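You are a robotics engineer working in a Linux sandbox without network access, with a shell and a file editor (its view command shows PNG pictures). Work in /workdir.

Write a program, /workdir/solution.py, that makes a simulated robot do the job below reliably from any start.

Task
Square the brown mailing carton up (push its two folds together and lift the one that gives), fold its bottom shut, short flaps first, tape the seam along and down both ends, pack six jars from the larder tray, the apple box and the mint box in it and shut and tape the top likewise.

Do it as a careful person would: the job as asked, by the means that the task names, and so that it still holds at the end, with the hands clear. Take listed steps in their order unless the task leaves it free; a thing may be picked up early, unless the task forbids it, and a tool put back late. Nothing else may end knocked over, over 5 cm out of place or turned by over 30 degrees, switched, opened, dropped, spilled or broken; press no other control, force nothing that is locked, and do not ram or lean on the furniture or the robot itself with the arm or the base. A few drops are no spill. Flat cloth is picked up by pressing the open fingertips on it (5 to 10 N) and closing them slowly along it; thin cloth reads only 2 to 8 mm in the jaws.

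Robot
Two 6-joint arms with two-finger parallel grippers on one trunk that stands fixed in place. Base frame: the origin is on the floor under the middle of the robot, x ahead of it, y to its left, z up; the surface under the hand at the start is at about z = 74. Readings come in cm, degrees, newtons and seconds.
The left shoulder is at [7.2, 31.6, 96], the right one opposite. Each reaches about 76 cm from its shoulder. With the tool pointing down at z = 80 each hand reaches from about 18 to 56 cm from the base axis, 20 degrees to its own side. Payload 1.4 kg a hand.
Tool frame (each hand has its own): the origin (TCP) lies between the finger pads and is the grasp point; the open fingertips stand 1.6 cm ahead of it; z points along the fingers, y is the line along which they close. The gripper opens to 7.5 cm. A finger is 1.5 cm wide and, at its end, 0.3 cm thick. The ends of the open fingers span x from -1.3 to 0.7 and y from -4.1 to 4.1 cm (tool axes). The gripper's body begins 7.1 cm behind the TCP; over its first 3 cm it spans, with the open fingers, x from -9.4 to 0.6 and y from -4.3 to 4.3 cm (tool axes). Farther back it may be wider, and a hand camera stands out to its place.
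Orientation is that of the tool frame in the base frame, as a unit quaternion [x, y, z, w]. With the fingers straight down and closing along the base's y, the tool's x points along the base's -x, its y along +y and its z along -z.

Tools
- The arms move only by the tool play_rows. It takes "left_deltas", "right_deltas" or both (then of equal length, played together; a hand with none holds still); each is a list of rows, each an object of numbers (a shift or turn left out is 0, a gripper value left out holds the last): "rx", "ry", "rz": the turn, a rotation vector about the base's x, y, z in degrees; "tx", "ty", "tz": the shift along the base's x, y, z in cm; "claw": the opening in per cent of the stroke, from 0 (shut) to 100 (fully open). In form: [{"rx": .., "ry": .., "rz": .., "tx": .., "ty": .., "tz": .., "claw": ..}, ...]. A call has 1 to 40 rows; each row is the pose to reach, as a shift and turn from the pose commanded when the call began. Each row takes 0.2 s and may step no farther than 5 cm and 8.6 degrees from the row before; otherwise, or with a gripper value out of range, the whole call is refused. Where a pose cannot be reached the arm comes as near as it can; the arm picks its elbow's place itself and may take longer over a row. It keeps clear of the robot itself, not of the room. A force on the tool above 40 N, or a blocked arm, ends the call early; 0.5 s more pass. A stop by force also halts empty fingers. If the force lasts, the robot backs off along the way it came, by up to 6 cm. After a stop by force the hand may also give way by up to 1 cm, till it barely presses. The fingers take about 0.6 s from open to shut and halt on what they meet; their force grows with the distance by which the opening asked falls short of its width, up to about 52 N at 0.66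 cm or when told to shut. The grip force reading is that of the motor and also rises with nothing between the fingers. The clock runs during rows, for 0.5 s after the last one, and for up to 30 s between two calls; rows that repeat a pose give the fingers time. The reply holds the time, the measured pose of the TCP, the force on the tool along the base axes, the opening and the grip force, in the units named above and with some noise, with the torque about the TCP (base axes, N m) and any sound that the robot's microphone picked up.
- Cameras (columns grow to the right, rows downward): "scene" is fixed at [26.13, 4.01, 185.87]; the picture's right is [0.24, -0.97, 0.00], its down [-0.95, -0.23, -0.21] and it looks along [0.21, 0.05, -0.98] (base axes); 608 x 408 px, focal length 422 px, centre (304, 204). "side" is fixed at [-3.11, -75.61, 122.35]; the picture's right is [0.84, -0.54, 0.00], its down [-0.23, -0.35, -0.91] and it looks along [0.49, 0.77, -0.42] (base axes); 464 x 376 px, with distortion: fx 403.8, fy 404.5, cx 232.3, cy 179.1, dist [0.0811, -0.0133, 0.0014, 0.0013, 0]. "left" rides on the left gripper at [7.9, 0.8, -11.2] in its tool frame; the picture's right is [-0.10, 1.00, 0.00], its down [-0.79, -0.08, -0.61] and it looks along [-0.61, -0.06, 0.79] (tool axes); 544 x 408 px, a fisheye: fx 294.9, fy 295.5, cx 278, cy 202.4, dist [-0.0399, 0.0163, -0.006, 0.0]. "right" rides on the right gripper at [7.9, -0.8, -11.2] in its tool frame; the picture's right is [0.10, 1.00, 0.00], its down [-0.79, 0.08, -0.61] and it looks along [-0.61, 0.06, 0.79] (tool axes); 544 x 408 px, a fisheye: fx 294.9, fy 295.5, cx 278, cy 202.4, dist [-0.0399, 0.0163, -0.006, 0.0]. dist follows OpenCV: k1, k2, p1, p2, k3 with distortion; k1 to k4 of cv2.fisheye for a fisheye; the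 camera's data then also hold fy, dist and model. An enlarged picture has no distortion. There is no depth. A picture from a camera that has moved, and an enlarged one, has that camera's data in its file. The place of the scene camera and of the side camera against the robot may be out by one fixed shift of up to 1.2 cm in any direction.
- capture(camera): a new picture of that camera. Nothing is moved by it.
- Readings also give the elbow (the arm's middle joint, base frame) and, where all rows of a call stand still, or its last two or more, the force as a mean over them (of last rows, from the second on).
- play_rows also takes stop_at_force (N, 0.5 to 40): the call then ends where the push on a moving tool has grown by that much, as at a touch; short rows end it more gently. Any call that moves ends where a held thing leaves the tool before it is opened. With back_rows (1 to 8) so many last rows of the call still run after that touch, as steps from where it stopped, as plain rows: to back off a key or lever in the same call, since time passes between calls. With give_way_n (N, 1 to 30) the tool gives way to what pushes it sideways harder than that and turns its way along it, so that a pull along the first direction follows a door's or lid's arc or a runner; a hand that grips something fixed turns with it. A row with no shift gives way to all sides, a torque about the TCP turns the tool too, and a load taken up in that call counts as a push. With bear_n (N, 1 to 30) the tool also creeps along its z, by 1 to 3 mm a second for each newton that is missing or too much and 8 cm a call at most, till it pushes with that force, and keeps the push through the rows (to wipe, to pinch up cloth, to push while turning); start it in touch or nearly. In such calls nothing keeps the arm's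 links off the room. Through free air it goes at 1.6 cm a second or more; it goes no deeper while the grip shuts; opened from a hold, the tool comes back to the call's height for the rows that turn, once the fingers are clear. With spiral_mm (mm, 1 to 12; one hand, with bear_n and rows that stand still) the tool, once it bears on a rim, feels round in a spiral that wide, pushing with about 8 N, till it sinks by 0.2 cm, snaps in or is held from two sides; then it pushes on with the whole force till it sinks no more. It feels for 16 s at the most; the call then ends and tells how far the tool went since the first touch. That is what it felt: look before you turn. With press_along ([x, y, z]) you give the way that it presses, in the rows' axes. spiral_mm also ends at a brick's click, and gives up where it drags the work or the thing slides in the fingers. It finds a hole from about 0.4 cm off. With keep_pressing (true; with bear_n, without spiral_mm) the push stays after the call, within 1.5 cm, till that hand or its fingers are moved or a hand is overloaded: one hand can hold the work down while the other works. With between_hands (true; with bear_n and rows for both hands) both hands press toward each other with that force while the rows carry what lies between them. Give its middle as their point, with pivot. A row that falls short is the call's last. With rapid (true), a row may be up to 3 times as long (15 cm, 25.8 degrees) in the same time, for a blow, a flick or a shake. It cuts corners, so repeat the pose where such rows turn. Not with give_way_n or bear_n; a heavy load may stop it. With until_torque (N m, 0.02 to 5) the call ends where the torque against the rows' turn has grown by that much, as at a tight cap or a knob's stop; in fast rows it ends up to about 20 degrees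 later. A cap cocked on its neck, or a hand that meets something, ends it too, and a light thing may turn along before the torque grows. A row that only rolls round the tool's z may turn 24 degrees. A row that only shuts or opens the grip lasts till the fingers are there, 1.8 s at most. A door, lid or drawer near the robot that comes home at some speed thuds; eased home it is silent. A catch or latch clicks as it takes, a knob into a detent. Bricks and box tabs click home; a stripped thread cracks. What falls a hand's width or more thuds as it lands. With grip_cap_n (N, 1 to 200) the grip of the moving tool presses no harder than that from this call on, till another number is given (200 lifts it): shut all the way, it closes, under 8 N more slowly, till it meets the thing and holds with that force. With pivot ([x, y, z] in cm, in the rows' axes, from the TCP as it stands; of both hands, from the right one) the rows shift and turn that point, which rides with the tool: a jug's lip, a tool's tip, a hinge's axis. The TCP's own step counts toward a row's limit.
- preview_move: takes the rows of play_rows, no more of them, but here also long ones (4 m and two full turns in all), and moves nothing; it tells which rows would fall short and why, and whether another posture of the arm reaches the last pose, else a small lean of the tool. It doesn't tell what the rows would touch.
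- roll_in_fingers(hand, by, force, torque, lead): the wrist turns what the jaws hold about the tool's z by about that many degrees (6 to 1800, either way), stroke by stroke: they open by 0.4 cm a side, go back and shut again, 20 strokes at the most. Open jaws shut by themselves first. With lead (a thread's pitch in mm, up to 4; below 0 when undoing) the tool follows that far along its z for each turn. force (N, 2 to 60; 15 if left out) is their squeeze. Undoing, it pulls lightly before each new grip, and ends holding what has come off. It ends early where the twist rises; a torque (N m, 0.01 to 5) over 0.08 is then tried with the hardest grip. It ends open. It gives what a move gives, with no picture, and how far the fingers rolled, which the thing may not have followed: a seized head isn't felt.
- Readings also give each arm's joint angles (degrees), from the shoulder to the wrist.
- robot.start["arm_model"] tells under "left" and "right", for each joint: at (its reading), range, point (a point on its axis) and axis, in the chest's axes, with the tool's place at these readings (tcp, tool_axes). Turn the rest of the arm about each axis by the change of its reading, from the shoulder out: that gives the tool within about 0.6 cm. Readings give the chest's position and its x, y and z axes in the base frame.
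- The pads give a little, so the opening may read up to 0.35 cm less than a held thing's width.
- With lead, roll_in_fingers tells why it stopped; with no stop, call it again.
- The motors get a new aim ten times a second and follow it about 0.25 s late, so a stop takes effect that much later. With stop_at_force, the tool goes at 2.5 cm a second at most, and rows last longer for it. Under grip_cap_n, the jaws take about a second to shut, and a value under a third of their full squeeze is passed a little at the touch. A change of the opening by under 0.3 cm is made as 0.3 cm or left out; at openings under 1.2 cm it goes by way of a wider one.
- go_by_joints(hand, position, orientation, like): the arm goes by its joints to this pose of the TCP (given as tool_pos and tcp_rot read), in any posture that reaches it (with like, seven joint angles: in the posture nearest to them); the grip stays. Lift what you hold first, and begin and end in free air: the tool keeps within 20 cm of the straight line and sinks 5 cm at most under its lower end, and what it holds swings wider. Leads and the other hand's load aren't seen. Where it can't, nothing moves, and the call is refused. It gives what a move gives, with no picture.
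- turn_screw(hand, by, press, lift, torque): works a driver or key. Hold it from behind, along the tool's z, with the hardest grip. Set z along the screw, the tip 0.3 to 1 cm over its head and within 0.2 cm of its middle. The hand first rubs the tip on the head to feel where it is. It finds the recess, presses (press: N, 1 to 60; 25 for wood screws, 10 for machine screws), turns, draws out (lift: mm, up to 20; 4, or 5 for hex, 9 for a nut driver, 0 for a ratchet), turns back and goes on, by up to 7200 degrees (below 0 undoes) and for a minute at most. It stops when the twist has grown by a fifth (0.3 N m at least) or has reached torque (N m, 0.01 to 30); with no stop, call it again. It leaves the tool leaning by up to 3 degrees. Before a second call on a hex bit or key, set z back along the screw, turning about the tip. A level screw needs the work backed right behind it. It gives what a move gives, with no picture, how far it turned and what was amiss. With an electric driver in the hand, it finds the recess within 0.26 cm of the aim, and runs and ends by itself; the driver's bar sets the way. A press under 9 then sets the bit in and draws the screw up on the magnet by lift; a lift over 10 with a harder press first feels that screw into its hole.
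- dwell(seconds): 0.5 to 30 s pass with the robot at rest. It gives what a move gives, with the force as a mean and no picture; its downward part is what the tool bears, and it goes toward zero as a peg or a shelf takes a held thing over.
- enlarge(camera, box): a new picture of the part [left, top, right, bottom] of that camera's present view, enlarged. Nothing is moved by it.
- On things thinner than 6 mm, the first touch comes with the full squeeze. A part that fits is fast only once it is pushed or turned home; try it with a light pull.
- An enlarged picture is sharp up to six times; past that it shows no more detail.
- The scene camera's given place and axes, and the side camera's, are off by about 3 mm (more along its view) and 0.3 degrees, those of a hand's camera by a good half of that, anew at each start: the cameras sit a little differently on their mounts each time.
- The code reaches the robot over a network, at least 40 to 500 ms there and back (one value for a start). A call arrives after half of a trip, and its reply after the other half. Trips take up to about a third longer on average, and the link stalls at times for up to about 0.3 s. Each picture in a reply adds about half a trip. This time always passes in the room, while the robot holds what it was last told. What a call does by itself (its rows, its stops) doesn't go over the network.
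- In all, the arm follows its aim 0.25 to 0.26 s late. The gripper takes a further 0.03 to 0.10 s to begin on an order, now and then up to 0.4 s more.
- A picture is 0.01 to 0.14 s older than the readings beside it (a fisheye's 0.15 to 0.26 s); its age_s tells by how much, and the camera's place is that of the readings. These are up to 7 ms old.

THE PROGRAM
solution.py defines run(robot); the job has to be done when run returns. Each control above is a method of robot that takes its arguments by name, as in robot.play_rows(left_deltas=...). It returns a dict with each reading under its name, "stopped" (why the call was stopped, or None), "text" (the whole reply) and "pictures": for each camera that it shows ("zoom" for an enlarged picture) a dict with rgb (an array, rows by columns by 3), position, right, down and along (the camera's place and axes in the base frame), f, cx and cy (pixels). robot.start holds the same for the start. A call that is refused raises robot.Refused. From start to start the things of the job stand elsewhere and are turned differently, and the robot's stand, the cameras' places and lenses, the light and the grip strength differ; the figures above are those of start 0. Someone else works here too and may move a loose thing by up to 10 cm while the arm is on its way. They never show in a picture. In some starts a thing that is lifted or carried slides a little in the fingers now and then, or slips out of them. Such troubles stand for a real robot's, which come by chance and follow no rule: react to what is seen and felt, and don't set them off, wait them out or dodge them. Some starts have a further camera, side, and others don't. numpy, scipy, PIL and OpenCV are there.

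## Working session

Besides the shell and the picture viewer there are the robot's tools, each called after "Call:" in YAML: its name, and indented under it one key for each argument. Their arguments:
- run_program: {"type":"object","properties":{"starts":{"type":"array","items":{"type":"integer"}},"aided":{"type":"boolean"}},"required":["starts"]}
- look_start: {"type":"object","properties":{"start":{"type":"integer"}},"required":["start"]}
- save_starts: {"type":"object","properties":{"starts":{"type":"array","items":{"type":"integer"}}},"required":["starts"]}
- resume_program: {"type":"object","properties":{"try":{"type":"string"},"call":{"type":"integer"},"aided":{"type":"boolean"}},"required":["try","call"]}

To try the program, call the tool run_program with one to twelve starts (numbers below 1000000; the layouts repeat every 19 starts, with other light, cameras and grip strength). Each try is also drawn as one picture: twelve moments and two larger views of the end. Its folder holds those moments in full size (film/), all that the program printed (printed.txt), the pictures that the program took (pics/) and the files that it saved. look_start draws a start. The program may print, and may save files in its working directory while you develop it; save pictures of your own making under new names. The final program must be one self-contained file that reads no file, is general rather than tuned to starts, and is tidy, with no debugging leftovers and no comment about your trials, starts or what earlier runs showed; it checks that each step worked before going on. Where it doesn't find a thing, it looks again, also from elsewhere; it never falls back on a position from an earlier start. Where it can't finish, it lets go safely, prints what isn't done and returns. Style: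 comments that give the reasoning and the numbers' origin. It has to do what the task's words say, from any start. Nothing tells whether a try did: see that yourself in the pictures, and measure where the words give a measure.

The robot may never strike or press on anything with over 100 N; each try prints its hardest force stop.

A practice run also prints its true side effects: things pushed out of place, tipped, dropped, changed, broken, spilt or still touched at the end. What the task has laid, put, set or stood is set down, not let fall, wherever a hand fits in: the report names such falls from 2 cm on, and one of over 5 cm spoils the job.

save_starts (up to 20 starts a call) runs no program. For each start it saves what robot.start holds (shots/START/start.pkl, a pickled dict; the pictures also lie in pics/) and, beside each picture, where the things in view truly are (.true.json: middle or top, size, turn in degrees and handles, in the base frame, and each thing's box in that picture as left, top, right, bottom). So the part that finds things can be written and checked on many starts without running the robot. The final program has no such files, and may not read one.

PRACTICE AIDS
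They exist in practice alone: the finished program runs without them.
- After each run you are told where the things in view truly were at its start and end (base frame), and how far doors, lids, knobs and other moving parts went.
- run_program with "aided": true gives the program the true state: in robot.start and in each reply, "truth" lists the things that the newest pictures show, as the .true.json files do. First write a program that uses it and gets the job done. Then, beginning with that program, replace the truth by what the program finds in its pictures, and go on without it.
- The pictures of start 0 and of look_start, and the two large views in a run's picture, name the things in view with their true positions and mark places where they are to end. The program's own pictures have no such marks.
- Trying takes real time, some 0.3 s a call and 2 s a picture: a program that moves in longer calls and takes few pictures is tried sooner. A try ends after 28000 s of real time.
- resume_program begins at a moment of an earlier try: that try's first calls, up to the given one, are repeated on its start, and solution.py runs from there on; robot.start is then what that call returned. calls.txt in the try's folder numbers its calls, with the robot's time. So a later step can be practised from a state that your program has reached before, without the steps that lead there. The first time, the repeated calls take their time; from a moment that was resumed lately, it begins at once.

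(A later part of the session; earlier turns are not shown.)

```bash
cd /workdir; sed -n 1,135p src/i_job.py
```

```text
# ------------------------------------------------------------------- the job

class Job(Bench):
    def __init__(self, robot):
        Bench.__init__(self, robot)
        self.packed = {}      # each packed thing's pose in the carton's frame
        self.parking = None
        # Should the present step be broken off: other ways in which the carton may then be, and the flap that was in work.
        self.maybe, self.in_work = [], []

    # ---- planning

    def plan(self):
        """Chooses where the carton is squared, taped and packed, and where the gun waits meanwhile."""
        gun = self.things["tape gun"]
        gone = ("carton", "bench", gun.name)
        squaring, bottom, laying, top = squaring_work(), sealing_work(ON_FLAPS), laying_work(), sealing_work(ON_BOTTOM)

        def sealing_place(work, height, near):
            def margins(frame):
                if height == ON_BOTTOM:     # the packed carton has to leave the gun's own place free
                    yield gun.distance(placed(frame, work.shapes[0]))
                yield from self.margins(work.at(frame), gone)
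                yield self.corner_hold(frame, height, gone)[1]
            return best(places(np.arange(34, 49), np.arange(-14, 9), range(110, 139, 4), near), margins)

        self.standing, a = sealing_place(bottom, ON_FLAPS, place(42, -7, 126))
        self.upright, b = sealing_place(top, ON_BOTTOM, place(40, -2, 122))

        def lane_margins(flat):
            yield from self.margins(squaring.at(flat), gone)
            yield self.slant_for(tube(flat, 90), self.standing, gone)[1]

        def spot_margins(spot):
            yield from self.margins(laying.at(spot), gone)
            yield self.slant_for(laid_down(spot), self.upright, gone)[1]

        self.lane, c = best(places(np.arange(40, 53, 1.5), np.arange(-24, 9, 1.5), range(-15, 16, 5), self.flat), lane_margins)
        self.spot, d = best(places(np.arange(38, 53, 2), np.arange(-14, 5, 2), range(100, 126, 5), place(42, -6, 115)), spot_margins)
        works = [squaring.at(self.lane), bottom.at(self.standing), laying.at(self.spot), top.at(self.upright)]
        balls = np.vstack([b for w in works for b in w.shapes[:2] + [arm_and_hand(*hold) for hold in w.holds]])
        taken = Balls(balls[balls[:, 2] - balls[:, 3] < TABLE + 9])
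        grip, _ = self.handiest("right", gun, gun.grips())

        def parking_margins(pose):
            yield self.support(pose(np.array([HUB, ROLLER, (-1, 0, 0)]))) - 1
            for g in (TAPE_GRIP, grip):
                yield from self.reach("right", gun, g, pose)
            yield from self.margins(Work([], [gun.shape(pose)], []), ("bench", gun.name))
            yield taken.distance(gun.shape(pose))

        self.parking, e = best(places(np.arange(16, 55, 2), np.arange(-66, -10, 2), range(-180, 180, 10),
                                      place(35, -46, 60, TABLE + GUN_Z)), parking_margins)
        self.note("margins", a, b, c, d, e)
        if min(a, b, c, d, e) < -0.5:
            raise Failed("there is no room on the bench to work in")

    def slant_for(self, carton, goal, ignore=("carton", "bench")):
        """The slant at which the left hand can best raise the carton, and its margin."""
        return best(SLANTS, lambda s: self.margins(raising_work(carton, goal, s), ignore))

    def corner_hold(self, frame, height, ignore=("carton", "bench")):
        """The left hand's hold that keeps farthest from the gun on its way round the near end, and its margin."""
        guns = [frame @ gun_at(height, *s) for s in ((8, 1.2, 25), *ROUND_CORNER, (12.55, -5, 50), (12.55, -5, 36))]
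        swept = Balls(np.vstack([b for g in guns for b in (
            placed(g, Gun.balls), placed(g @ TAPE_GRIP, hand_shape(2.2)), arm_shape("right", g @ TAPE_GRIP))]))

        def margins(hold):
            yield swept.distance(arm_shape("left", hold)) - 1.8     # the handle's end sways by that much
            yield swept.distance(placed(hold, hand_shape(0.0))) - 0.5
            yield from self.margins(Work([("left", hold, 0)], [], []), ignore)

        return best([frame @ hold for hold in corner_holds(height)], margins)

    # ---- keeping track of the carton

    def see_carton(self, others=(), flaps=(), skews=()):
        """Fits the carton, or one of the other ways in which it may be, to a new picture; tells how far it has moved."""
        rig, before = self.rig, self.carton

        def look(guesses, half, reach, turn, share=0.05):
            view = rig.close_up(guesses[0].middle, half)
            edges = EdgeMap(view, silhouette(view, np.vstack([arm.shape(arm.at) for arm in rig.arms.values()]), 0.5))
            fits = [fit_carton(edges, guess, reach, turn, flaps, skews) for guess in guesses]
            # A lying carton's outline finds up to 6 cm more of edge on a standing one than that does itself.
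            fit = max(fits, key=lambda f: f.score + 6 * (f is fits[0]))
            self.note("fit", view, fit)
            # Where it is expected, little has to show: seen from straight above, an open carton is hardly more than its rim.
            least = np.interp(min(change(fit.carton.pose, guess.pose) for guess in guesses), [1, 4], [0.01, share])
            return fit.carton if fit.share > least else None

        if any(arm.push.any() for arm in rig.arms.values()):
            found = look([before], 24, 4, 12.5) or before      # with a hand pressing on it, it cannot have gone far
        else:
            found = look([before, *others], 24, 12, 25) or look([before, *others], 40, 24, 90, 0.09)
            if found is not None and np.linalg.norm(found.middle - before.middle) > 5:
                found = look([found], 24, 4, 12.5)
        if found is None:
            raise Failed("cannot make out the carton")
        self.things["carton"] = found
        for name, pose in self.packed.items():
            self.things[name].pose = self.carton.pose @ pose
        return change(before.pose, found.pose)

    def hover(self, claw, **poses):
        """Brings the hands to poses in the carton's frame, following the carton if it is moved meanwhile."""
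        for _ in range(4):
            for side, pose in poses.items():
                self.rig.travel(side, self.carton.pose @ pose, claw[side] if isinstance(claw, dict) else claw)
            if self.see_carton() < 2:
                return
        raise Failed("the carton does not keep still")

    def slide(self, goal, holds, slack=1.0):
        """Drags the carton to where the goal is, under shut fingertips whose holds on its top are given in its frame."""
        rig, up = self.rig, self.carton.pose.R[2]

        def off():
            return max(np.linalg.norm(self.carton.middle - goal.middle) / 1.3, self.carton.pose.gap(goal.pose)[1] / 3.5) / slack

        for arm in rig.arms.values():
            arm.contact = TIP
        for _ in range(4):
            if off() < 1:
                return
            self.hover(0, **{s: hold.shifted(3 * up) for s, hold in holds.items()})
            before = self.carton
            rig.move(**{s: before.pose @ hold.shifted(0.8 * up) for s, hold in holds.items()}, step=1)
            rise = rig.feel({s: before.pose @ hold for s, hold in holds.items()})
            start, end = ({s: c.pose @ hold.shifted(rise.get(s, -0.5) * up) for s, hold in holds.items()} for c in (before, goal))
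            # Pressed with 3 N, the carton and the joints' friction take some 4 N a hand to move.
            pull = {s: 4 * unit(end[s].p - start[s].p) * min(1, start[s].gap(end[s])[0] / 2) - 3 * EZ for s in SIDES}
            rig.move(**start, push=-3 * EZ, rows=2)
```

```bash
cd /workdir && ls && ls runs | tail -20 && wc -l src/*.py && cat build.sh
```

```text
__pycache__
ar.py
build.sh
cases.pkl
dl.sh
dry.py
dryall.py
edit.py
ev.pkl
ev.py
ev2.py
ev3.py
evshow.py
exp
find000.pkl
find000.png
fit.py
fit2.py
k.py
k2.py
k3.py
last.sh
log.sh
m0.png
m12.png
m16.png
m4.png
m8.png
mis.sh
mont.py
off.py
p1.txt
p2.txt
pack_search.py
pack_search2.py
pics
ps1.pkl
ps2.pkl
reg.py
reg12.pkl
reg18.pkl
reg2.py
reg6.pkl
runs
shots
solution.py
src
src_ctx10
st.py
start0
sv.py
t0.png
t1.png
t2.png
t3.png
v.png
v2.png
065_start60
065_start61
065_start65
065_start66
065_start68
066_start61
067_start42
068_start42
069_start42
070_start42
071_start42
072_start43
073_start200
073_start201
073_start202
073_start203
073_start204
073_start205
073_start206
073_start207
   320 src/a_base.py
   286 src/b_robot.py
   112 src/c_see.py
   253 src/c_things.py
   115 src/d_calib.py
   272 src/dev.py
   342 src/e_world.py
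   128 src/e_xfit.py
    73 src/f_plan.py
   106 src/g_strip.py
   360 src/h_bench.py
   600 src/i_job.py
  2967 total
#!/bin/bash
# build.sh exp/file.py : dev build
cd /workdir; cat src/[a-z]_*.py src/dev.py $1 > solution.py; python3 -m py_compile solution.py
```

```bash
cd /workdir && cat src/g_strip.py
```

```text
# -------------------------------------------------------------------- taping

def gun_start(height):
    """Where the gun is brought to hang: beyond the far end, its roller a hand's width over the bench."""
    return -19, 7 - height, -15


class Strip:
    """One strip of tape: up the far end, along the seam and down the near end, where tilting the gun back cuts it.

    The tape takes from 3 N on, and is heard coming off the roll. A push would make the roller jump at the corners,
    so it is lifted round them.
    """
    END = HALF_LONG + CARD / 2 + ROLLER_RADIUS
    DOWN = -4.5     # just short of the end walls' middle: a strip that crosses it snaps, and a new one starts

    def __init__(self, rig, carton):
        self.rig, self.frame, self.height = rig, carton.pose, carton.height
        self.stop, self.fix, self.harder = (*gun_start(self.height), 0, 0), np.zeros(3), 1.0
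        rig.right.contact, rig.right.held, rig.heard = TAPE_GRIP.inv()(ROLLER), placed(TAPE_GRIP.inv(), Gun.balls), ""

    def miss(self):
        """From the roller to where it should be."""
        arm = self.rig.right
        return vec(self.stop[0], 0, self.stop[1] + self.height + 0.25) - self.frame.inv()(arm.at(arm.contact))

    def go(self, *stops, step=0.8):
        """Each stop: the roller's x and height over the lid, the gun's pitch, and the push along x and z. Tells what was heard."""
        rows, before = [], len(self.rig.heard)
        for goal in stops:
            change = np.abs(np.subtract(goal, self.stop))
            n = math.ceil(max(math.hypot(*change[:2]) / step, change[2] / 4, change[3:].max() / 2, 0.1))
            for x, z, pitch, along, up in np.linspace(self.stop, goal, n + 1)[1:]:
                gun = self.frame @ gun_at(self.height, x, z, pitch).shifted(self.fix)
                rows.append((gun @ TAPE_GRIP, 0, self.harder * self.frame.R @ vec(along, 0, up)))
            self.stop = goal
        self.rig.play(dict(right=rows + rows[-1:]))
        Bench.note(self, "roller", self.stop[:2], self.miss())
        return self.rig.heard[before:]

    def settle(self, keep):
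        """Friction leaves the roller, 18 cm from the fingers, up to a centimetre off: aim that much further."""
        for _ in range(3):
            if np.abs(self.miss()).max() < 0.45:
                break
            self.fix += 0.8 * self.miss()
            self.go(self.stop)
        self.fix *= keep

    def lay(self, *stops, first=False):
        """Rolls on under pressure; where no tape comes off, goes over it again harder. Tells whether the strip goes on."""
        back, before = self.stop, len(self.rig.heard)
        for _ in range(3):
            self.go(*stops)
            if first:
                self.rig.heard = self.rig.heard.rpartition("snap")[2]
            if "snap" in self.rig.heard or np.abs(self.miss()).max() > 2:
                break
            if "rip" in self.rig.heard[before:]:
                return True
            self.harder += 0.2
            self.go(back)
        return False

    def begin(self):
        end = self.END
        self.go((-end - 1, self.DOWN, -10, 0, 0), step=1.5)
        self.settle(EY)
        if not self.lay((-end, self.DOWN, -10, 6.5, 0), (-end, -3.2, -7.5, 6.5, 0.7), first=True):
            return False
        self.go((-end, -0.9, -3, 6.5, 0.7))
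        self.go((-12.7, -0.7, -3, 0.5, 0), (-12.7, 1, -1, 0.5, 0), (-11.8, 1.7, 0, 0, 0), (-10.2, 1.7, 0, 0, 0))
        self.settle(EX + EY)
        self.go((-10.2, 1.2, 0, 0, -8))
        self.fix[0] = 0
        return self.lay((-3, 1.2, 5, 0.5, -8))

    def end(self):
        end = self.END
        if not (self.lay((4, 1.2, 12, 0.5, -8)) and self.lay((8, 1.2, 25, 0.5, -8), (10.1, 1.2, 36, 0.3, -7.5))):
            return False
        # On the lid the roller reads 0.35 cm low; any more or less is an error of height that holds for the corner too.
        self.frame = self.frame.shifted(np.clip(0.35 - self.miss()[2], -0.7, 0.7) * EZ)
        self.go(*[(*stop, 0, 0) for stop in ROUND_CORNER])
        self.settle(EY + EZ)
        self.harder = 1.0
        self.go((end, -1.3, 50, -6, 0))
        self.fix[2] = 0
        if not self.lay((end, -3.4, 52, -6, -0.5)):
            return False
        # The blade meets the tape at a pitch of 35 to 45 degrees.
        sounds = (self.go((end, self.DOWN, pitch, -5.5, 0)) for pitch in (53, 44, 36, 28))
        return any(heard.rfind("snap") > heard.rfind("rip") for heard in sounds)

    def let_up(self):
        """Takes the roller off the carton, wherever the strip has ended."""
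        x, z, pitch = self.stop[:3]
        if z < 0:
            self.go((math.copysign(13.2, x), z, pitch, 0, 0), (math.copysign(16, x), z, min(pitch, 30), 0, 0))
        else:
            self.go((x, z + 0.5, pitch, 0, 0), (x, z + 6, min(pitch, 30), 0, 0))

    def leave(self):
        self.go((self.stop[0], 6, self.stop[2], 0, 0), (-6, 8, 0, 0, 0), step=2)
```

```bash
cd /workdir && sed -n 1,330p src/i_job.py
```

```text
# ------------------------------------------------------------------- the job

class Job(Bench):
    def __init__(self, robot):
        Bench.__init__(self, robot)
        self.packed = {}      # each packed thing's pose in the carton's frame
        self.parking = None
        # Should the present step be broken off: other ways in which the carton may then be, and the flap that was in work.
        self.maybe, self.in_work = [], []

    # ---- planning

    def plan(self):
        """Chooses where the carton is squared, taped and packed, and where the gun waits meanwhile."""
        gun = self.things["tape gun"]
        gone = ("carton", "bench", gun.name)
        squaring, bottom, laying, top = squaring_work(), sealing_work(ON_FLAPS), laying_work(), sealing_work(ON_BOTTOM)

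        def sealing_place(work, height, near):
            def margins(frame):
                if height == ON_BOTTOM:     # the packed carton has to leave the gun's own place free
                    yield gun.distance(placed(frame, work.shapes[0]))
                yield from self.margins(work.at(frame), gone)
                yield self.corner_hold(frame, height, gone)[1]
            return best(places(np.arange(34, 49), np.arange(-14, 9), range(110, 139, 4), near), margins)

        self.standing, a = sealing_place(bottom, ON_FLAPS, place(42, -7, 126))
        self.upright, b = sealing_place(top, ON_BOTTOM, place(40, -2, 122))

        def lane_margins(flat):
            yield from self.margins(squaring.at(flat), gone)
            yield self.slant_for(tube(flat, 90), self.standing, gone)[1]

        def spot_margins(spot):
            yield from self.margins(laying.at(spot), gone)
            yield self.slant_for(laid_down(spot), self.upright, gone)[1]

        self.lane, c = best(places(np.arange(40, 53, 1.5), np.arange(-24, 9, 1.5), range(-15, 16, 5), self.flat), lane_margins)
        self.spot, d = best(places(np.arange(38, 53, 2), np.arange(-14, 5, 2), range(100, 126, 5), place(42, -6, 115)), spot_margins)
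        works = [squaring.at(self.lane), bottom.at(self.standing), laying.at(self.spot), top.at(self.upright)]
        balls = np.vstack([b for w in works for b in w.shapes[:2] + [arm_and_hand(*hold) for hold in w.holds]])
        taken = Balls(balls[balls[:, 2] - balls[:, 3] < TABLE + 9])
        grip, _ = self.handiest("right", gun, gun.grips())

        def parking_margins(pose):
            yield self.support(pose(np.array([HUB, ROLLER, (-1, 0, 0)]))) - 1
            for g in (TAPE_GRIP, grip):
                yield from self.reach("right", gun, g, pose)
            yield from self.margins(Work([], [gun.shape(pose)], []), ("bench", gun.name))
            yield taken.distance(gun.shape(pose))

        self.parking, e = best(places(np.arange(16, 55, 2), np.arange(-66, -10, 2), range(-180, 180, 10),
                                      place(35, -46, 60, TABLE + GUN_Z)), parking_margins)
        self.note("margins", a, b, c, d, e)
        if min(a, b, c, d, e) < -0.5:
            raise Failed("there is no room on the bench to work in")

    def slant_for(self, carton, goal, ignore=("carton", "bench")):
        """The slant at which the left hand can best raise the carton, and its margin."""
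        return best(SLANTS, lambda s: self.margins(raising_work(carton, goal, s), ignore))

    def corner_hold(self, frame, height, ignore=("carton", "bench")):
        """The left hand's hold that keeps farthest from the gun on its way round the near end, and its margin."""
        guns = [frame @ gun_at(height, *s) for s in ((8, 1.2, 25), *ROUND_CORNER, (12.55, -5, 50), (12.55, -5, 36))]
        swept = Balls(np.vstack([b for g in guns for b in (
            placed(g, Gun.balls), placed(g @ TAPE_GRIP, hand_shape(2.2)), arm_shape("right", g @ TAPE_GRIP))]))

        def margins(hold):
            yield swept.distance(arm_shape("left", hold)) - 1.8     # the handle's end sways by that much
            yield swept.distance(placed(hold, hand_shape(0.0))) - 0.5
            yield from self.margins(Work([("left", hold, 0)], [], []), ignore)

        return best([frame @ hold for hold in corner_holds(height)], margins)

    # ---- keeping track of the carton

    def see_carton(self, others=(), flaps=(), skews=()):
        """Fits the carton, or one of the other ways in which it may be, to a new picture; tells how far it has moved."""
        rig, before = self.rig, self.carton

        def look(guesses, half, reach, turn, share=0.05):
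            view = rig.close_up(guesses[0].middle, half)
            edges = EdgeMap(view, silhouette(view, np.vstack([arm.shape(arm.at) for arm in rig.arms.values()]), 0.5))
            fits = [fit_carton(edges, guess, reach, turn, flaps, skews) for guess in guesses]
            # A lying carton's outline finds up to 6 cm more of edge on a standing one than that does itself.
            fit = max(fits, key=lambda f: f.score + 6 * (f is fits[0]))
            self.note("fit", view, fit)
            # Where it is expected, little has to show: seen from straight above, an open carton is hardly more than its rim.
            least = np.interp(min(change(fit.carton.pose, guess.pose) for guess in guesses), [1, 4], [0.01, share])
            return fit.carton if fit.share > least else None

        if any(arm.push.any() for arm in rig.arms.values()):
            found = look([before], 24, 4, 12.5) or before      # with a hand pressing on it, it cannot have gone far
        else:
            found = look([before, *others], 24, 12, 25) or look([before, *others], 40, 24, 90, 0.09)
            if found is not None and np.linalg.norm(found.middle - before.middle) > 5:
                found = look([found], 24, 4, 12.5)
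        if found is None:
            raise Failed("cannot make out the carton")
        self.things["carton"] = found
        for name, pose in self.packed.items():
            self.things[name].pose = self.carton.pose @ pose
        return change(before.pose, found.pose)

    def hover(self, claw, **poses):
        """Brings the hands to poses in the carton's frame, following the carton if it is moved meanwhile."""
        for _ in range(4):
            for side, pose in poses.items():
                self.rig.travel(side, self.carton.pose @ pose, claw[side] if isinstance(claw, dict) else claw)
            if self.see_carton() < 2:
                return
        raise Failed("the carton does not keep still")

    def slide(self, goal, holds, slack=1.0):
        """Drags the carton to where the goal is, under shut fingertips whose holds on its top are given in its frame."""
        rig, up = self.rig, self.carton.pose.R[2]

        def off():
            return max(np.linalg.norm(self.carton.middle - goal.middle) / 1.3, self.carton.pose.gap(goal.pose)[1] / 3.5) / slack

        for arm in rig.arms.values():
            arm.contact = TIP
        for _ in range(4):
            if off() < 1:
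                return
            self.hover(0, **{s: hold.shifted(3 * up) for s, hold in holds.items()})
            before = self.carton
            rig.move(**{s: before.pose @ hold.shifted(0.8 * up) for s, hold in holds.items()}, step=1)
            rise = rig.feel({s: before.pose @ hold for s, hold in holds.items()})
            start, end = ({s: c.pose @ hold.shifted(rise.get(s, -0.5) * up) for s, hold in holds.items()} for c in (before, goal))
            # Pressed with 3 N, the carton and the joints' friction take some 4 N a hand to move.
            pull = {s: 4 * unit(end[s].p - start[s].p) * min(1, start[s].gap(end[s])[0] / 2) - 3 * EZ for s in SIDES}
            rig.move(**start, push=-3 * EZ, rows=2)
            rig.move(**end, push=pull, step=1.2, turn=3)
            rig.move(**end, push=-3 * EZ)
            rig.move(**{s: p.shifted(4 * EZ) for s, p in end.items()}, push=0)
            self.things["carton"] = goal
            self.see_carton([before])
        if off() > 2.3:
            raise Failed("the carton cannot be slid to its place")

    # ---- squaring

    @property
    def flat(self):
        """The frame of the carton as it lies flat, or lay before its walls were raised."""
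        return self.carton.pose @ tube(Pose(), 90 + self.carton.skew).pose.inv()

    def on_flat(self, **poses):
        """From the flat carton's frame to that of the carton."""
        return {side: self.carton.pose.inv() @ self.flat @ pose for side, pose in poses.items()}

    def raise_walls(self):
        """Pushes the folds together and lifts the right one, whose short wall lies underneath and so can swing up.
        Tells by how much the right hand felt the bench to be higher than thought."""
        rig, left, right, begin = self.rig, self.rig.left, self.rig.right, 90 + self.carton.skew
        rise = dict(left=0, right=0)

        def hands(angle, apart=0.0, up=0.0):
            return dict(left=self.flat @ left_stop(apart, rise["left"] + up), right=self.flat @ right_lift(angle, apart, rise["right"] + up))

        def press(angle, force, **how):
            poses = hands(angle)
            way = unit(poses["left"](LEFT_STOP) - poses["right"](RIGHT_LIFT))
            rig.move(**poses, push=dict(left=-force * way, right=force * way), rows=3, **how)
            return np.linalg.norm(left.at(LEFT_STOP) - right.at(RIGHT_LIFT))

        for force in (13, 18, 24):
            if begin < 12:
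                self.slide(tube(self.lane, begin), self.on_flat(left=drag("left"), right=drag("right")))
            left.contact, right.contact = LEFT_STOP, RIGHT_LIFT
            self.hover(dict(left=0, right=100), **self.on_flat(left=left_stop(1.2, 3.5), right=right_lift(begin, 1.2, 3.5)))
            rig.move(**hands(begin, 1.2, 0.6), step=1.5)
            if begin >= 12:
                break
            touch = hands(FLAT, 1.2)
            rise.update(rig.feel(dict(left=touch["left"], right=touch["right"].shifted(-0.75 * EZ))))
            rig.move(**hands(FLAT, 1.2), push=0)
            rig.move(**hands(FLAT), step=0.4)
            span = press(FLAT, 6, step=0.5, hold=1)
            press(10, 6, step=0.5)
            press(10, force, step=0.5, hold=1)
            press(16, force - 2, step=0.8)
            # At 28 degrees the folds are 1.1 cm nearer to each other; a carton that only tilts keeps its length.
            shrunk = span - press(28, force - 5, step=0.8)
            self.note("shrunk", rise, span, shrunk)
            if shrunk > 0.6:
                break
            press(FLAT, 3, step=0.8)
            rig.move(**hands(FLAT, 1.2), push=0)
            rig.move(**hands(FLAT, 1.2, 3.5))
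            rise.update(left=0, right=0)
            self.see_carton()
        else:
            raise Failed("the carton's folds do not give")
        for angle, force in ((max(begin, 38), 6), (max(begin, 50), 4), (max(begin, 70), 3), (90, 2)):
            press(angle, force, step=0.8)
        self.things["carton"] = tube(self.flat, 90)
        self.see_carton()
        return rise["right"]

    def square(self):
        rig = self.rig
        if self.carton.skew > -12:
            return
        self.maybe = [tube(self.lane, angle) for angle in (FLAT, 45, 90)]
        rise = self.raise_walls()

        # The creases spring back by some 43 degrees, so the walls are folded that far past square and held a while.
        def astride(angle, **how):
            return self.flat @ right_straddle(angle, **how).shifted(rise * EZ)

        axes = self.flat.R
        rig.move(right=[astride(90, lean=29, drop=1.0), astride(92)], step=0.8, turn=4)
        rig.move(right=astride(92), push=axes @ vec(0, 2, -7), rows=3)
        rig.move(left=rig.left.aim.shifted(axes @ vec(0, 3, 3)), push=0)
        rig.travel("left", READY["left"])
        rig.move(right=[astride(a) for a in np.arange(96, 133, 4)], push=axes @ vec(0, 1, -6), step=1)
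        rig.call("dwell", seconds=8)
        rig.move(right=[astride(115)] + [astride(a).shifted(axes @ vec(0, -1, 1)) for a in (100, 85)], push=0, step=0.8)
        rig.move(right=rig.right.aim.shifted(axes @ vec(-3, -4, 4)))
        rig.travel("right", READY["right"])
        self.see_carton(self.maybe[:2], skews=range(-60, 31, 2))
        if self.carton.skew <= -12:
            raise Failed("the carton does not stay square")

    def stand(self, goal):
        """Takes the lying carton by the upper one of the flaps that face the robot and stands it up, these flaps on top.
        A standing one is moved by the same flap."""
        rig, arm, height = self.rig, self.rig.left, self.carton.height

        def there():
            return not self.carton.lying and change(self.carton.pose, goal) < 5

        if there():
            return
        arm.contact = TIP
        slant, _ = self.slant_for(self.carton, goal)
        hold = flap_hold(height, slant, 18 * self.carton.lying)
        self.hover(100, left=hold.shifted(-5 * hold.R[:, 2]))
        before, grip = self.carton, self.carton.pose @ hold
        path = raising(before, goal, slant)
        self.maybe = [before, before.changed(goal), before.changed(tip_at(
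            vec(*goal.p[:2], TABLE + HALF_WIDE + CARD / 2), goal.R @ rot(EX, -90), vec(0, 0, height - DEEP / 2)))]
        rig.move(left=grip, step=1.5)
        rig.move(left=grip, claw=0, hold=4, grip_cap_n=20)
        if not 0.1 < arm.gap < 1:
            raise Failed("cannot get hold of the carton's flap")
        arm.carry(jaws=arm.gap)
        rig.move(left=path, step=1.5, turn=5)
        end = goal @ flap_hold(height, slant, 0)
        rig.move(left=end, step=0.5, turn=3)
        arm.carry()
        self.things["carton"] = before.changed(goal)
        rig.move(left=end, claw=50, hold=2, grip_cap_n=200)
        rig.move(left=end.shifted(-5 * end.R[:, 2]))
        rig.travel("left", READY["left"])
        self.see_carton(self.maybe[::2], skews=range(-8, 9, 2) if height == ON_FLAPS else ())
        if not there():
            raise Failed("the carton does not stand where it should")

    # ---- folding

    def fold_short(self, flap):
        """Folds a short flap past level, after which it rests at about 60 degrees."""
        rig, height, out = self.rig, self.carton.height, FACING[flap]
        rig.right.contact = vec(-2, 0, 0)
        for _ in range(3):
            begin = max(self.carton.angles[flap], 0)
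            if begin > 40:
                return
            self.in_work = [flap]
            self.hover(0, right=short_fold(flap, height, begin).shifted(2.5 * EZ))
            frame = self.carton.pose
            rig.move(right=frame @ short_fold(flap, height, begin).shifted(0.6 * EZ))
            rows = [(frame @ short_fold(flap, height, a), 0,
                     -frame.R @ (np.interp(a, [0, 30, 90], [1.5, 3.2, 4]) * EZ + np.interp(a, [0, 30, 90], [0.5, 0.9, 0]) * out))
                    for a in np.linspace(begin, 105, 19)]
            rig.play(dict(right=rows + rows[-1:] * 8))
            back = [short_fold(flap, height, a) for a in (85, 65)] + [short_fold(flap, height, 60).shifted(4.5 * EZ)]
            rig.move(right=[frame @ p for p in back], push=0, step=1.5)
            self.carton.angles[flap] = 60
            self.see_carton(flaps=[flap])
        if self.carton.angles[flap] <= 40:
            raise Failed("a short flap does not fold")

    def fork_rows(self, flap, angles):
        """The left hand's rows for a long flap. The jaws only follow changes of 0.3 cm or more."""
        rows, gap = [], STROKE * self.rig.left.claw / 100
        for angle in angles:
            pose, wanted = fork(flap, self.carton.height, angle)
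            rows.append((self.carton.pose @ pose, claw_for(gap), -np.interp(angle, [10, 25, 50, 65], [6, 5.1, 5.1, 6]) * EZ))
            gap = wanted if abs(wanted - gap) > 0.33 else gap
        return rows + [(rows[-1][0], claw_for(gap), rows[-1][2])] * 2

    def start_long(self, flap):
        """Sets the left hand astride a long flap and folds it a little over half way."""
        rig, arm, height = self.rig, self.rig.left, self.carton.height
        self.in_work = [flap]
        wide, opening = fork(flap, height, 0, 4.5 - fork(flap, height, 0)[1])
        self.hover(claw_for(opening), left=wide.shifted(5.6 * EZ))
        rig.move(left=self.carton.pose @ wide.shifted(0.7 * EZ), step=1.2)
        pose, opening = fork(flap, height, 0)
        outer = np.sign(FACING[flap] @ pose.R[:, 1])
        arm.contact = vec(0.5, 1.5 * outer, 0)
        rig.move(left=self.carton.pose @ pose, claw=claw_for(opening), push=-4 * EZ, rows=3, hold=1)
        arm.contact = vec(0.5, outer, 0.5)
        rig.play(dict(left=self.fork_rows(flap, np.linspace(0, 52, 12))))
        self.carton.angles[flap] = 52
        self.see_carton(flaps=[flap])
        if self.carton.angles[flap] < 25:
            raise Failed("a long flap does not fold")

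    def fold_first(self):
        """A long flap jams on a short one that is not level, so the right hand bars both till the first lies over them."""
        rig, height = self.rig, self.carton.height
        rig.right.contact = vec(-5, 0, -1.55)
        rig.move(right=self.carton.pose @ bar(height, 5.5), claw=0)
        rig.move(right=self.carton.pose @ bar(height, -0.5), push=-5 * EZ, step=0.8)
        self.carton.angles[:2] = 95, 95
        self.start_long(FIRST)
        rises = (-0.5, -0.5, 0.5, 3, 5.5, 6, 6, 6, 6, 6, 6)
        rig.play(dict(left=self.fork_rows(FIRST, (52, 55, 57, 58, 62, 68, 75, 82, 90)),
                      right=[(self.carton.pose @ bar(height, r), 0, -5 * EZ * (r < 0)) for r in rises]))

    def fold(self):
        """Shuts the four flaps, the short ones first, and leaves the left hand holding the long ones down."""
        rig, left, right, height = self.rig, self.rig.left, self.rig.right, self.carton.height
```

```bash
cd /workdir && sed -n 330,600p src/i_job.py
```

```text
        rig, left, right, height = self.rig, self.rig.left, self.rig.right, self.carton.height
        if min(self.carton.angles[FIRST:]) > 36:
            return self.press_long()
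        above_pin = Pose((-3, 0, height + 8), down(-90, 24))
        if self.carton.angles[FIRST] > 36:
            self.start_long(FIRST)
            rig.play(dict(left=self.fork_rows(FIRST, np.linspace(52, 90, 9))))
            rig.travel("right", self.carton.pose @ above_pin, 0)
        else:
            self.fold_short(FAR)
            self.fold_short(NEAR)
            self.hover(0, right=bar(height, 5.5))
            self.fold_first()
            rig.move(right=self.carton.pose @ above_pin)
        self.carton.angles[:3] = 90, 90, 90
        self.see_carton()

        # Pinning that flap with 14 N also holds the carton against the push on the second.
        right.contact = TIP_EDGE
        rig.move(right=self.carton.pose @ pin(height).shifted(1.5 * EZ), step=2)
        rig.move(right=self.carton.pose @ pin(height), push=-14 * EZ, step=0.5)
        self.check_level(right, "first")
        rig.move(left=left.aim.shifted(self.carton.pose.R @ vec(1, 0, 2.5)), push=0, step=1)
        rig.move(left=left.aim.shifted(self.carton.pose.R @ vec(9, 0, 4)))
        self.start_long(SECOND)
        rig.play(dict(left=self.fork_rows(SECOND, np.linspace(52, 90, 9))))
        left.contact = TIP_EDGE
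        rig.move(left=left.aim, push=-20 * EZ, rows=3)
        rig.move(right=self.carton.pose @ pin(height).shifted(4 * EZ), push=0, step=1.2)
        self.carton.angles[SECOND] = 90
        right.contact = TIP
        self.check_level(left, "second")

    def check_level(self, arm, which):
        """A hand that presses a flap shut has to end at the height of the lid."""
        self.note("level", which, arm.at(arm.contact)[2] - arm.aim(arm.contact)[2])
        if arm.at(arm.contact)[2] - arm.aim(arm.contact)[2] > 1.5:
            raise Failed("the %s long flap does not shut" % which)

    def press_long(self):
        """Both long flaps, which rest about half shut, are pressed level by the left hand's two fingertips."""
        rig, height = self.rig, self.carton.height
        pose, gap = fork(SECOND, height, 90, 1.5)
        rig.left.contact = TIP_EDGE
        self.hover(claw_for(gap), left=pose.shifted(7.5 * EZ))
        rig.move(left=self.carton.pose @ pose, push=-7 * EZ, step=0.8)
        rig.move(left=rig.left.aim, push=-20 * EZ, rows=3)
        self.carton.angles = [90] * 4
        self.check_level(rig.left, "second")

    # ---- taping

    def fetch_gun(self, gun):
        """Brings the gun to the carton's far end, hanging as it should."""
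        for _ in range(3):
            if self.take("right", gun, [TAPE_GRIP]) is None:
                raise Failed("the tape gun is out of reach")
            self.hover(0, right=gun_at(self.carton.height, *gun_start(self.carton.height)) @ TAPE_GRIP)
            if gun_sits_right(self.rig.look("right"), self.rig.right.at @ TAPE_GRIP.inv()):
                return
            self.put("right", self.parking)
        raise Failed("the tape gun keeps sliding in the fingers")

    def lay_strip(self):
        """One strip, with the left hand on the shut flaps and the gun in the right."""
        rig = self.rig
        strip = Strip(rig, self.carton)
        whole = strip.begin()
        if whole:
            # The tape now holds the flaps; the left hand makes way and holds the carton by its corner.
            corner, _ = self.corner_hold(self.carton.pose, self.carton.height)
            rig.move(left=rig.left.aim.shifted(2.5 * EZ), push=0, step=1)
            rig.move(left=corner.shifted(2 * EZ), claw=0)
            rig.move(left=corner, step=0.7)
            rig.move(left=corner, push=-15 * EZ, rows=3)
            whole = strip.end()
        self.note("strip", whole, strip.harder)
        self.carton.taped = whole
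        strip.let_up()
        rig.move(left=rig.left.aim.shifted(2.5 * EZ), push=0, step=1)
        rig.move(left=rig.left.aim.shifted(4 * EZ - 3 * rig.left.aim.R[:, 2]), step=1.5)
        rig.travel("left", READY["left"])
        strip.leave()
        rig.right.contact = rig.left.contact = TIP

    def tape(self):
        gun = self.things["tape gun"]
        if not self.carton.taped:
            if not self.rig.left.push.any():
                if self.handiest("right", gun, [TAPE_GRIP])[1] < 0.8:
                    self.bring(gun, self.parking)
                self.fold()
            self.fetch_gun(gun)
            self.lay_strip()
            self.put("right", self.parking)
        self.bring(gun, self.parking)
        self.see_carton([self.carton.released()])
        if not self.carton.taped:
            raise Failed("the tape does not hold the flaps from end to end")

    # ---- turning over

    def lay_down(self):
        """A fingertip on each end wall, to one side of the carton's weight: lifted, it swings onto its side by itself."""
        rig = self.rig
        # Where it was taped, the right hand cannot get round its far end.
        self.slide(self.carton.changed(self.spot @ BEFORE_PINCH), {s: lid_drag(s) for s in SIDES}, 2.2)
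        for side in SIDES:
            rig.arms[side].contact = PINCH_TIPS[side]
        self.hover(0, **{s: beside_pinch(s, Pose(PINCH)) for s in SIDES})
        self.maybe = [self.carton, laid_down(self.spot), Carton(self.spot @ Pose((0, -10, 0)), ON_BOTTOM)]

        def hands(*axes, apart=0.0):
            return {s: [pinch(s, axis, apart) for axis in axes] for s in SIDES}

        def squeeze(axis):
            return {s: -7 * hand_sign(s) * axis.R[:, 0] for s in SIDES}

        first = self.carton.pose @ Pose(PINCH)
        rig.move(**hands(first, apart=1.5))
        rig.move(**hands(first), step=0.6)
        rig.move(**hands(first), push=squeeze(first), rows=4, hold=1)
        rig.move(**hands(first.shifted((PINCH_CLEAR - PINCH[2]) * EZ)), step=1)
        # If it hangs short of level, the flaps' edge lands first: the hands go forward as they sink, so that it need not slide.
        high, *sinking, last = (self.spot @ Pose((0, y, z)) for y, z in ((3, PINCH_CLEAR), (3, 15.5), (-1, 12.8), (0, PINCH_LYING - 0.2)))
        rig.move(**hands(high), push=squeeze(high), step=1.2, turn=3, hold=3)
        rig.move(**hands(*sinking, last), step=0.8)
        rig.move(**hands(last, apart=0.3), push=0, rows=3)
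        rig.move(**hands(last, apart=2))
        rig.move(**{s: beside_pinch(s, last) for s in SIDES})
        self.things["carton"] = laid_down(self.spot)
        for side in SIDES:
            rig.arms[side].contact = TIP
            rig.travel(side, READY[side])
        self.see_carton(self.maybe[::2])

    def turn_over(self):
        if self.carton.height == ON_FLAPS:
            self.lay_down()
        if self.carton.height == ON_FLAPS:
            raise Failed("the carton does not turn over")
        self.stand(self.upright)

    # ---- packing

    def pack(self, side, names, slot):
        """Packs one of the named things: one that has been begun with, else the nearest that is handy."""
        rig, arm = self.rig, self.rig.arms[side]
        choice = sorted((self.things[n] for n in names if n not in self.packed), key=lambda t: (t.home is None, t.centre[0]))
        thing, tall = choice[0], choice[0].tall
        grips = [top_grip(yaw, slot.lean) for yaw in (sorted(range(-180, 180, 15), key=abs) if isinstance(thing, Jar) else (0, 180))]
        if thing.home is None:
            thing = next((t for t in choice if self.handiest(side, t, grips)[1] > 0.8), thing)
        self.make_way(side)
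        grip = self.fetch(side, thing, grips)
        hold = slot_pose(slot, tall) @ top_grip(0, slot.lean)
        self.see_carton()
        # The way in: half way to the middle and 1.5 cm over the flaps' edges, tilted if the arm needs it; then over its place.
        over = self.carton.pose @ hold.shifted(vec(-slot.x / 2, -slot.y / 2, ON_BOTTOM + HINGE_TO_EDGE + 1.5 - FLOOR))
        entry = eased(side, over, over(0, 0, tall))
        rig.travel(side, entry)
        # Should it land on a rim, it is tried a little to the middle, to the empty end, and to either side.
        for shift in ((0, 0), -0.6 * unit((slot.x, slot.y)), (-0.7, 0), (-0.3, 0.7), (-0.3, -0.7), (0.6, 0)):
            frame = self.carton.pose
            way_down = frame @ hold.shifted(vec(slot.dx + shift[0], slot.dy + shift[1], 0))
            above = way_down.shifted(7.8 * EZ)
            above = eased(side, above, above(0, 0, tall), 3)
            rig.move(**{side: above}, step=2, turn=5, hold=1)
            if arm.adrift:
                arm.catch_up()
            if self.lower(side, way_down):
                break
            self.note("blocked", frame.inv()(arm.at.p) - hold.p)
            rig.move(**{side: arm.aim.shifted(1.5 * EZ)})
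            self.see_carton()
        else:
            raise Failed("the %s does not go into the carton" % thing.name)
        hold = frame @ hold
        rig.move(**{side: Pose((*hold.p[:2], arm.aim.p[2]), hold.R)}, step=0.7)
        self.let_go(side, hold @ grip.inv(), 0.5)
        rig.move(**{side: [above, entry]}, step=2.5)
        found = self.search(thing, rig.look(side), thing.centre, 5)
        self.note("packed", thing.name, found and frame.inv()(found.p) - frame.inv()(thing.pose.p))
        self.packed[thing.name] = frame.inv() @ thing.pose

    def close_top(self):
        for name in self.packed:
            del self.things[name]
        self.packed = {}
        self.fold()

    def return_gun(self):
        gun = self.things["tape gun"]
        self.bring(gun, gun.home)
        self.clear_view(READY)
        self.refind(gun)
        if change(gun.pose, gun.home) > 3.5:
            raise Failed("the tape gun is not back in its place")

    # ---- the whole

    def steps(self):
        jars = ["jar %d" % k for k in range(1, 7)]
        return [("look the bench over", self.survey), ("find room to work in", self.plan),
                ("move the tape gun aside", lambda: self.bring(self.things["tape gun"], self.parking)),
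                ("square the carton up", self.square), ("stand it bottom up", lambda: self.stand(self.standing)),
                ("fold the bottom shut", self.fold), ("tape the bottom", self.tape), ("turn the carton over", self.turn_over),
                *[("pack jar %d" % (k + 1), functools.partial(self.pack, "left", jars, SLOTS[k])) for k in range(6)],
                *[("pack the " + name, functools.partial(self.pack, "right", [name], slot)) for name, slot in zip(BOXES, SLOTS[6:])],
                ("fold the top shut", self.close_top), ("tape the top", self.tape), ("put the tape gun back", self.return_gun)]

    def recover(self):
        """Takes both hands clear and looks how things stand."""
        for side in reversed(SIDES):
            self.withdraw(side)
        if self.parking is None:
            return
        if not self.carton.taped:
            self.things["carton"] = self.carton.released()
        unsquared = self.carton.lying and self.carton.height == ON_FLAPS
        self.see_carton(self.maybe, self.in_work, range(-88, 31, 4) if unsquared else ())
        gun = self.things["tape gun"]
        if gun.fallen:
            self.refind(gun)
            for box in self.loose(Box):     # it may have hit them as it fell
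                box.fallen = True
        for thing in self.loose():
            # What cannot be found now may lie hidden by the gun; it is looked for again when it is needed.
            with contextlib.suppress(Failed):
                if thing.fallen:
                    self.refind(thing)
        self.right_gun(gun)

    def persist(self, step, tries=5):
        """Does a step. Each one starts from how things stand, so after a mishap it is simply begun again."""
        for attempt in range(tries):
            try:
                if attempt:
                    self.recover()
                step()
                self.maybe, self.in_work = [], []
                return
            except Failed as mishap:
                self.note("MISHAP", mishap)
                if attempt == tries - 1:
                    raise

    def give_up(self):
        """Lets go of everything, and puts the gun back if that can still be done."""
        with contextlib.suppress(Failed):
            self.persist(self.recover, 1)
        gun = self.things.get("tape gun")
        if gun and gun.home:
            with contextlib.suppress(Failed):
                self.persist(self.return_gun, 2)
        for side in SIDES:
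            with contextlib.suppress(Failed):
                self.withdraw(side)


def run(robot):
    job = Job(robot)
    steps = job.steps()
    for k, (name, step) in enumerate(steps):
        try:
            job.persist(step)
        except Failed as reason:
            job.give_up()
            print("Not done: %s (%s)." % (", ".join(name for name, _ in steps[k:]), reason))
            return
    print("Done: the carton is packed and taped.")
```

```bash
cd /workdir && cat log.sh mis.sh dl.sh ar.py; ls runs/073_start200 | head -30; for s in 200 202 207; do echo "== $s"; grep -n "=====\|MISHAP\|CHECKPOINT" runs/073_start$s/log.txt | tail -8; done
```

```text
#!/bin/bash
# log.sh run [from-regex] [n]
grep -v "^CHECK\|^corner\| fits " runs/$1/log.txt | sed 's/array(//g; s/play_rows STOPPED: stopped in//; s/np.float64//g; s/the force on the tool //; s/ F \[.*//; s/  */ /g; s/\[ /[/g; s/ \]/]/g; s/None/_/g' | cut -c1-${4:-160} | sed -n "/${2:-=====}/,\$p" | head -${3:-150}
#!/bin/bash
for d in runs/$1_*; do echo "== $(basename $d)"; grep "MISHAP\|FAILED\|thud\|blocked\|strip False\|LIMIT.* room -[0-9][0-9]\|passed its\|leant.*[0-9][0-9] N\|Traceback" $d/log.txt | sed 's/play_rows STOPPED: stopped in//; s/  */ /g' | cut -c1-${2:-90} | awk '{k=$0; sub(/^ ?\[[0-9]+\] ([0-9]+s )?/,"",k); if(k!=p)print; p=k}' | head -${3:-12}; done
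#!/bin/bash
grep "^--- \|DROP\|MISHAP\|FAILED\|right gun\|drag\|shift\|STOPPED\|search.*NONE\|Error\|DONE\|leant\|search.*box F.*moved \[[^]]*[1-9]\.[^]]*\] up" runs/$1/log.txt | grep -v "MISHAP dropped\|MISHAP recover\|shift tape gun.*0., 0., 1" | sed 's/play_rows STOPPED: stopped in//; s/  */ /g; s/\(\.[0-9]\)[0-9]*/\1/g; s/array//g; s/^\(\[[0-9]*\]\) [0-9]*s/\1/; s/right gun/G/; s/ 76.9 *\] \[0. 0. 1.\]/ flat]/' | cut -c1-${2:-100} | head -${3:-60}
# ar.py RUN lo hi side [thing]: arm states per call with the truth of a thing
exec(open('off.py').read())
import sys
run,lo,hi,side=sys.argv[1],int(sys.argv[2]),int(sys.argv[3]),sys.argv[4]; name=sys.argv[5] if len(sys.argv)>5 else 'red tape gun'
with open('runs/%s/states.pkl'%run,'rb') as f:
    while True:
        try: n,arms,T=pickle.load(f)
        except EOFError: break
        if lo<=n<=hi:
            a=_live(arms)[side]; t=[x for x in T if x['name']==name]
            print(n,'at',a.at.p.round(1),'err',(a.at.p-a.aim.p).round(1),'z',a.at.R[:,2].round(2),'x',a.at.R[:,0].round(1),'F',a.force.round(0),'gap %.1f'%a.gap,[(x['centre'],round(x['yaw']),x.get('tilt')) for x in t[:1]])
calls.txt
ck_0.pkl
ck_1.pkl
ck_10.pkl
ck_11.pkl
ck_12.pkl
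ck_13.pkl
ck_14.pkl
ck_15.pkl
ck_16.pkl
ck_17.pkl
ck_18.pkl
ck_2.pkl
ck_3.pkl
ck_4.pkl
ck_5.pkl
ck_6.pkl
ck_7.pkl
ck_8.pkl
ck_9.pkl
film
film.png
find041.pkl
find041.png
find156.pkl
find156.png
find256.pkl
find256.png
find270.pkl
find270.png
== 200
165:CHECKPOINT 15 call 408 time 957.3
166:===== 16 fold the top shut call 408 t 957
179:CHECKPOINT 16 call 447 time 1059.1
180:===== 17 tape the top call 447 t 1059
203:[479] 1141s MISHAP the tape does not hold the flaps from end to end
240:CHECKPOINT 17 call 525 time 1257.5
241:===== 18 put the tape gun back call 525 t 1258
247:CHECKPOINT 18 call 540 time 1293.4
== 202
146:CHECKPOINT 15 call 369 time 712.0
147:===== 16 fold the top shut call 369 t 712
160:CHECKPOINT 16 call 408 time 795.7
161:===== 17 tape the top call 408 t 796
184:[440] 864s MISHAP the tape does not hold the flaps from end to end
220:CHECKPOINT 17 call 486 time 958.4
221:===== 18 put the tape gun back call 486 t 958
227:CHECKPOINT 18 call 501 time 986.2
== 207
152:===== 16 fold the top shut call 377 t 870
166:CHECKPOINT 16 call 416 time 970.8
167:===== 17 tape the top call 416 t 971
193:[451] 1054s MISHAP the tape does not hold the flaps from end to end
230:[493] 1160s MISHAP an arm ran into something
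234:CHECKPOINT 17 call 502 time 1177.6
235:===== 18 put the tape gun back call 502 t 1178
241:CHECKPOINT 18 call 517 time 1208.8
```

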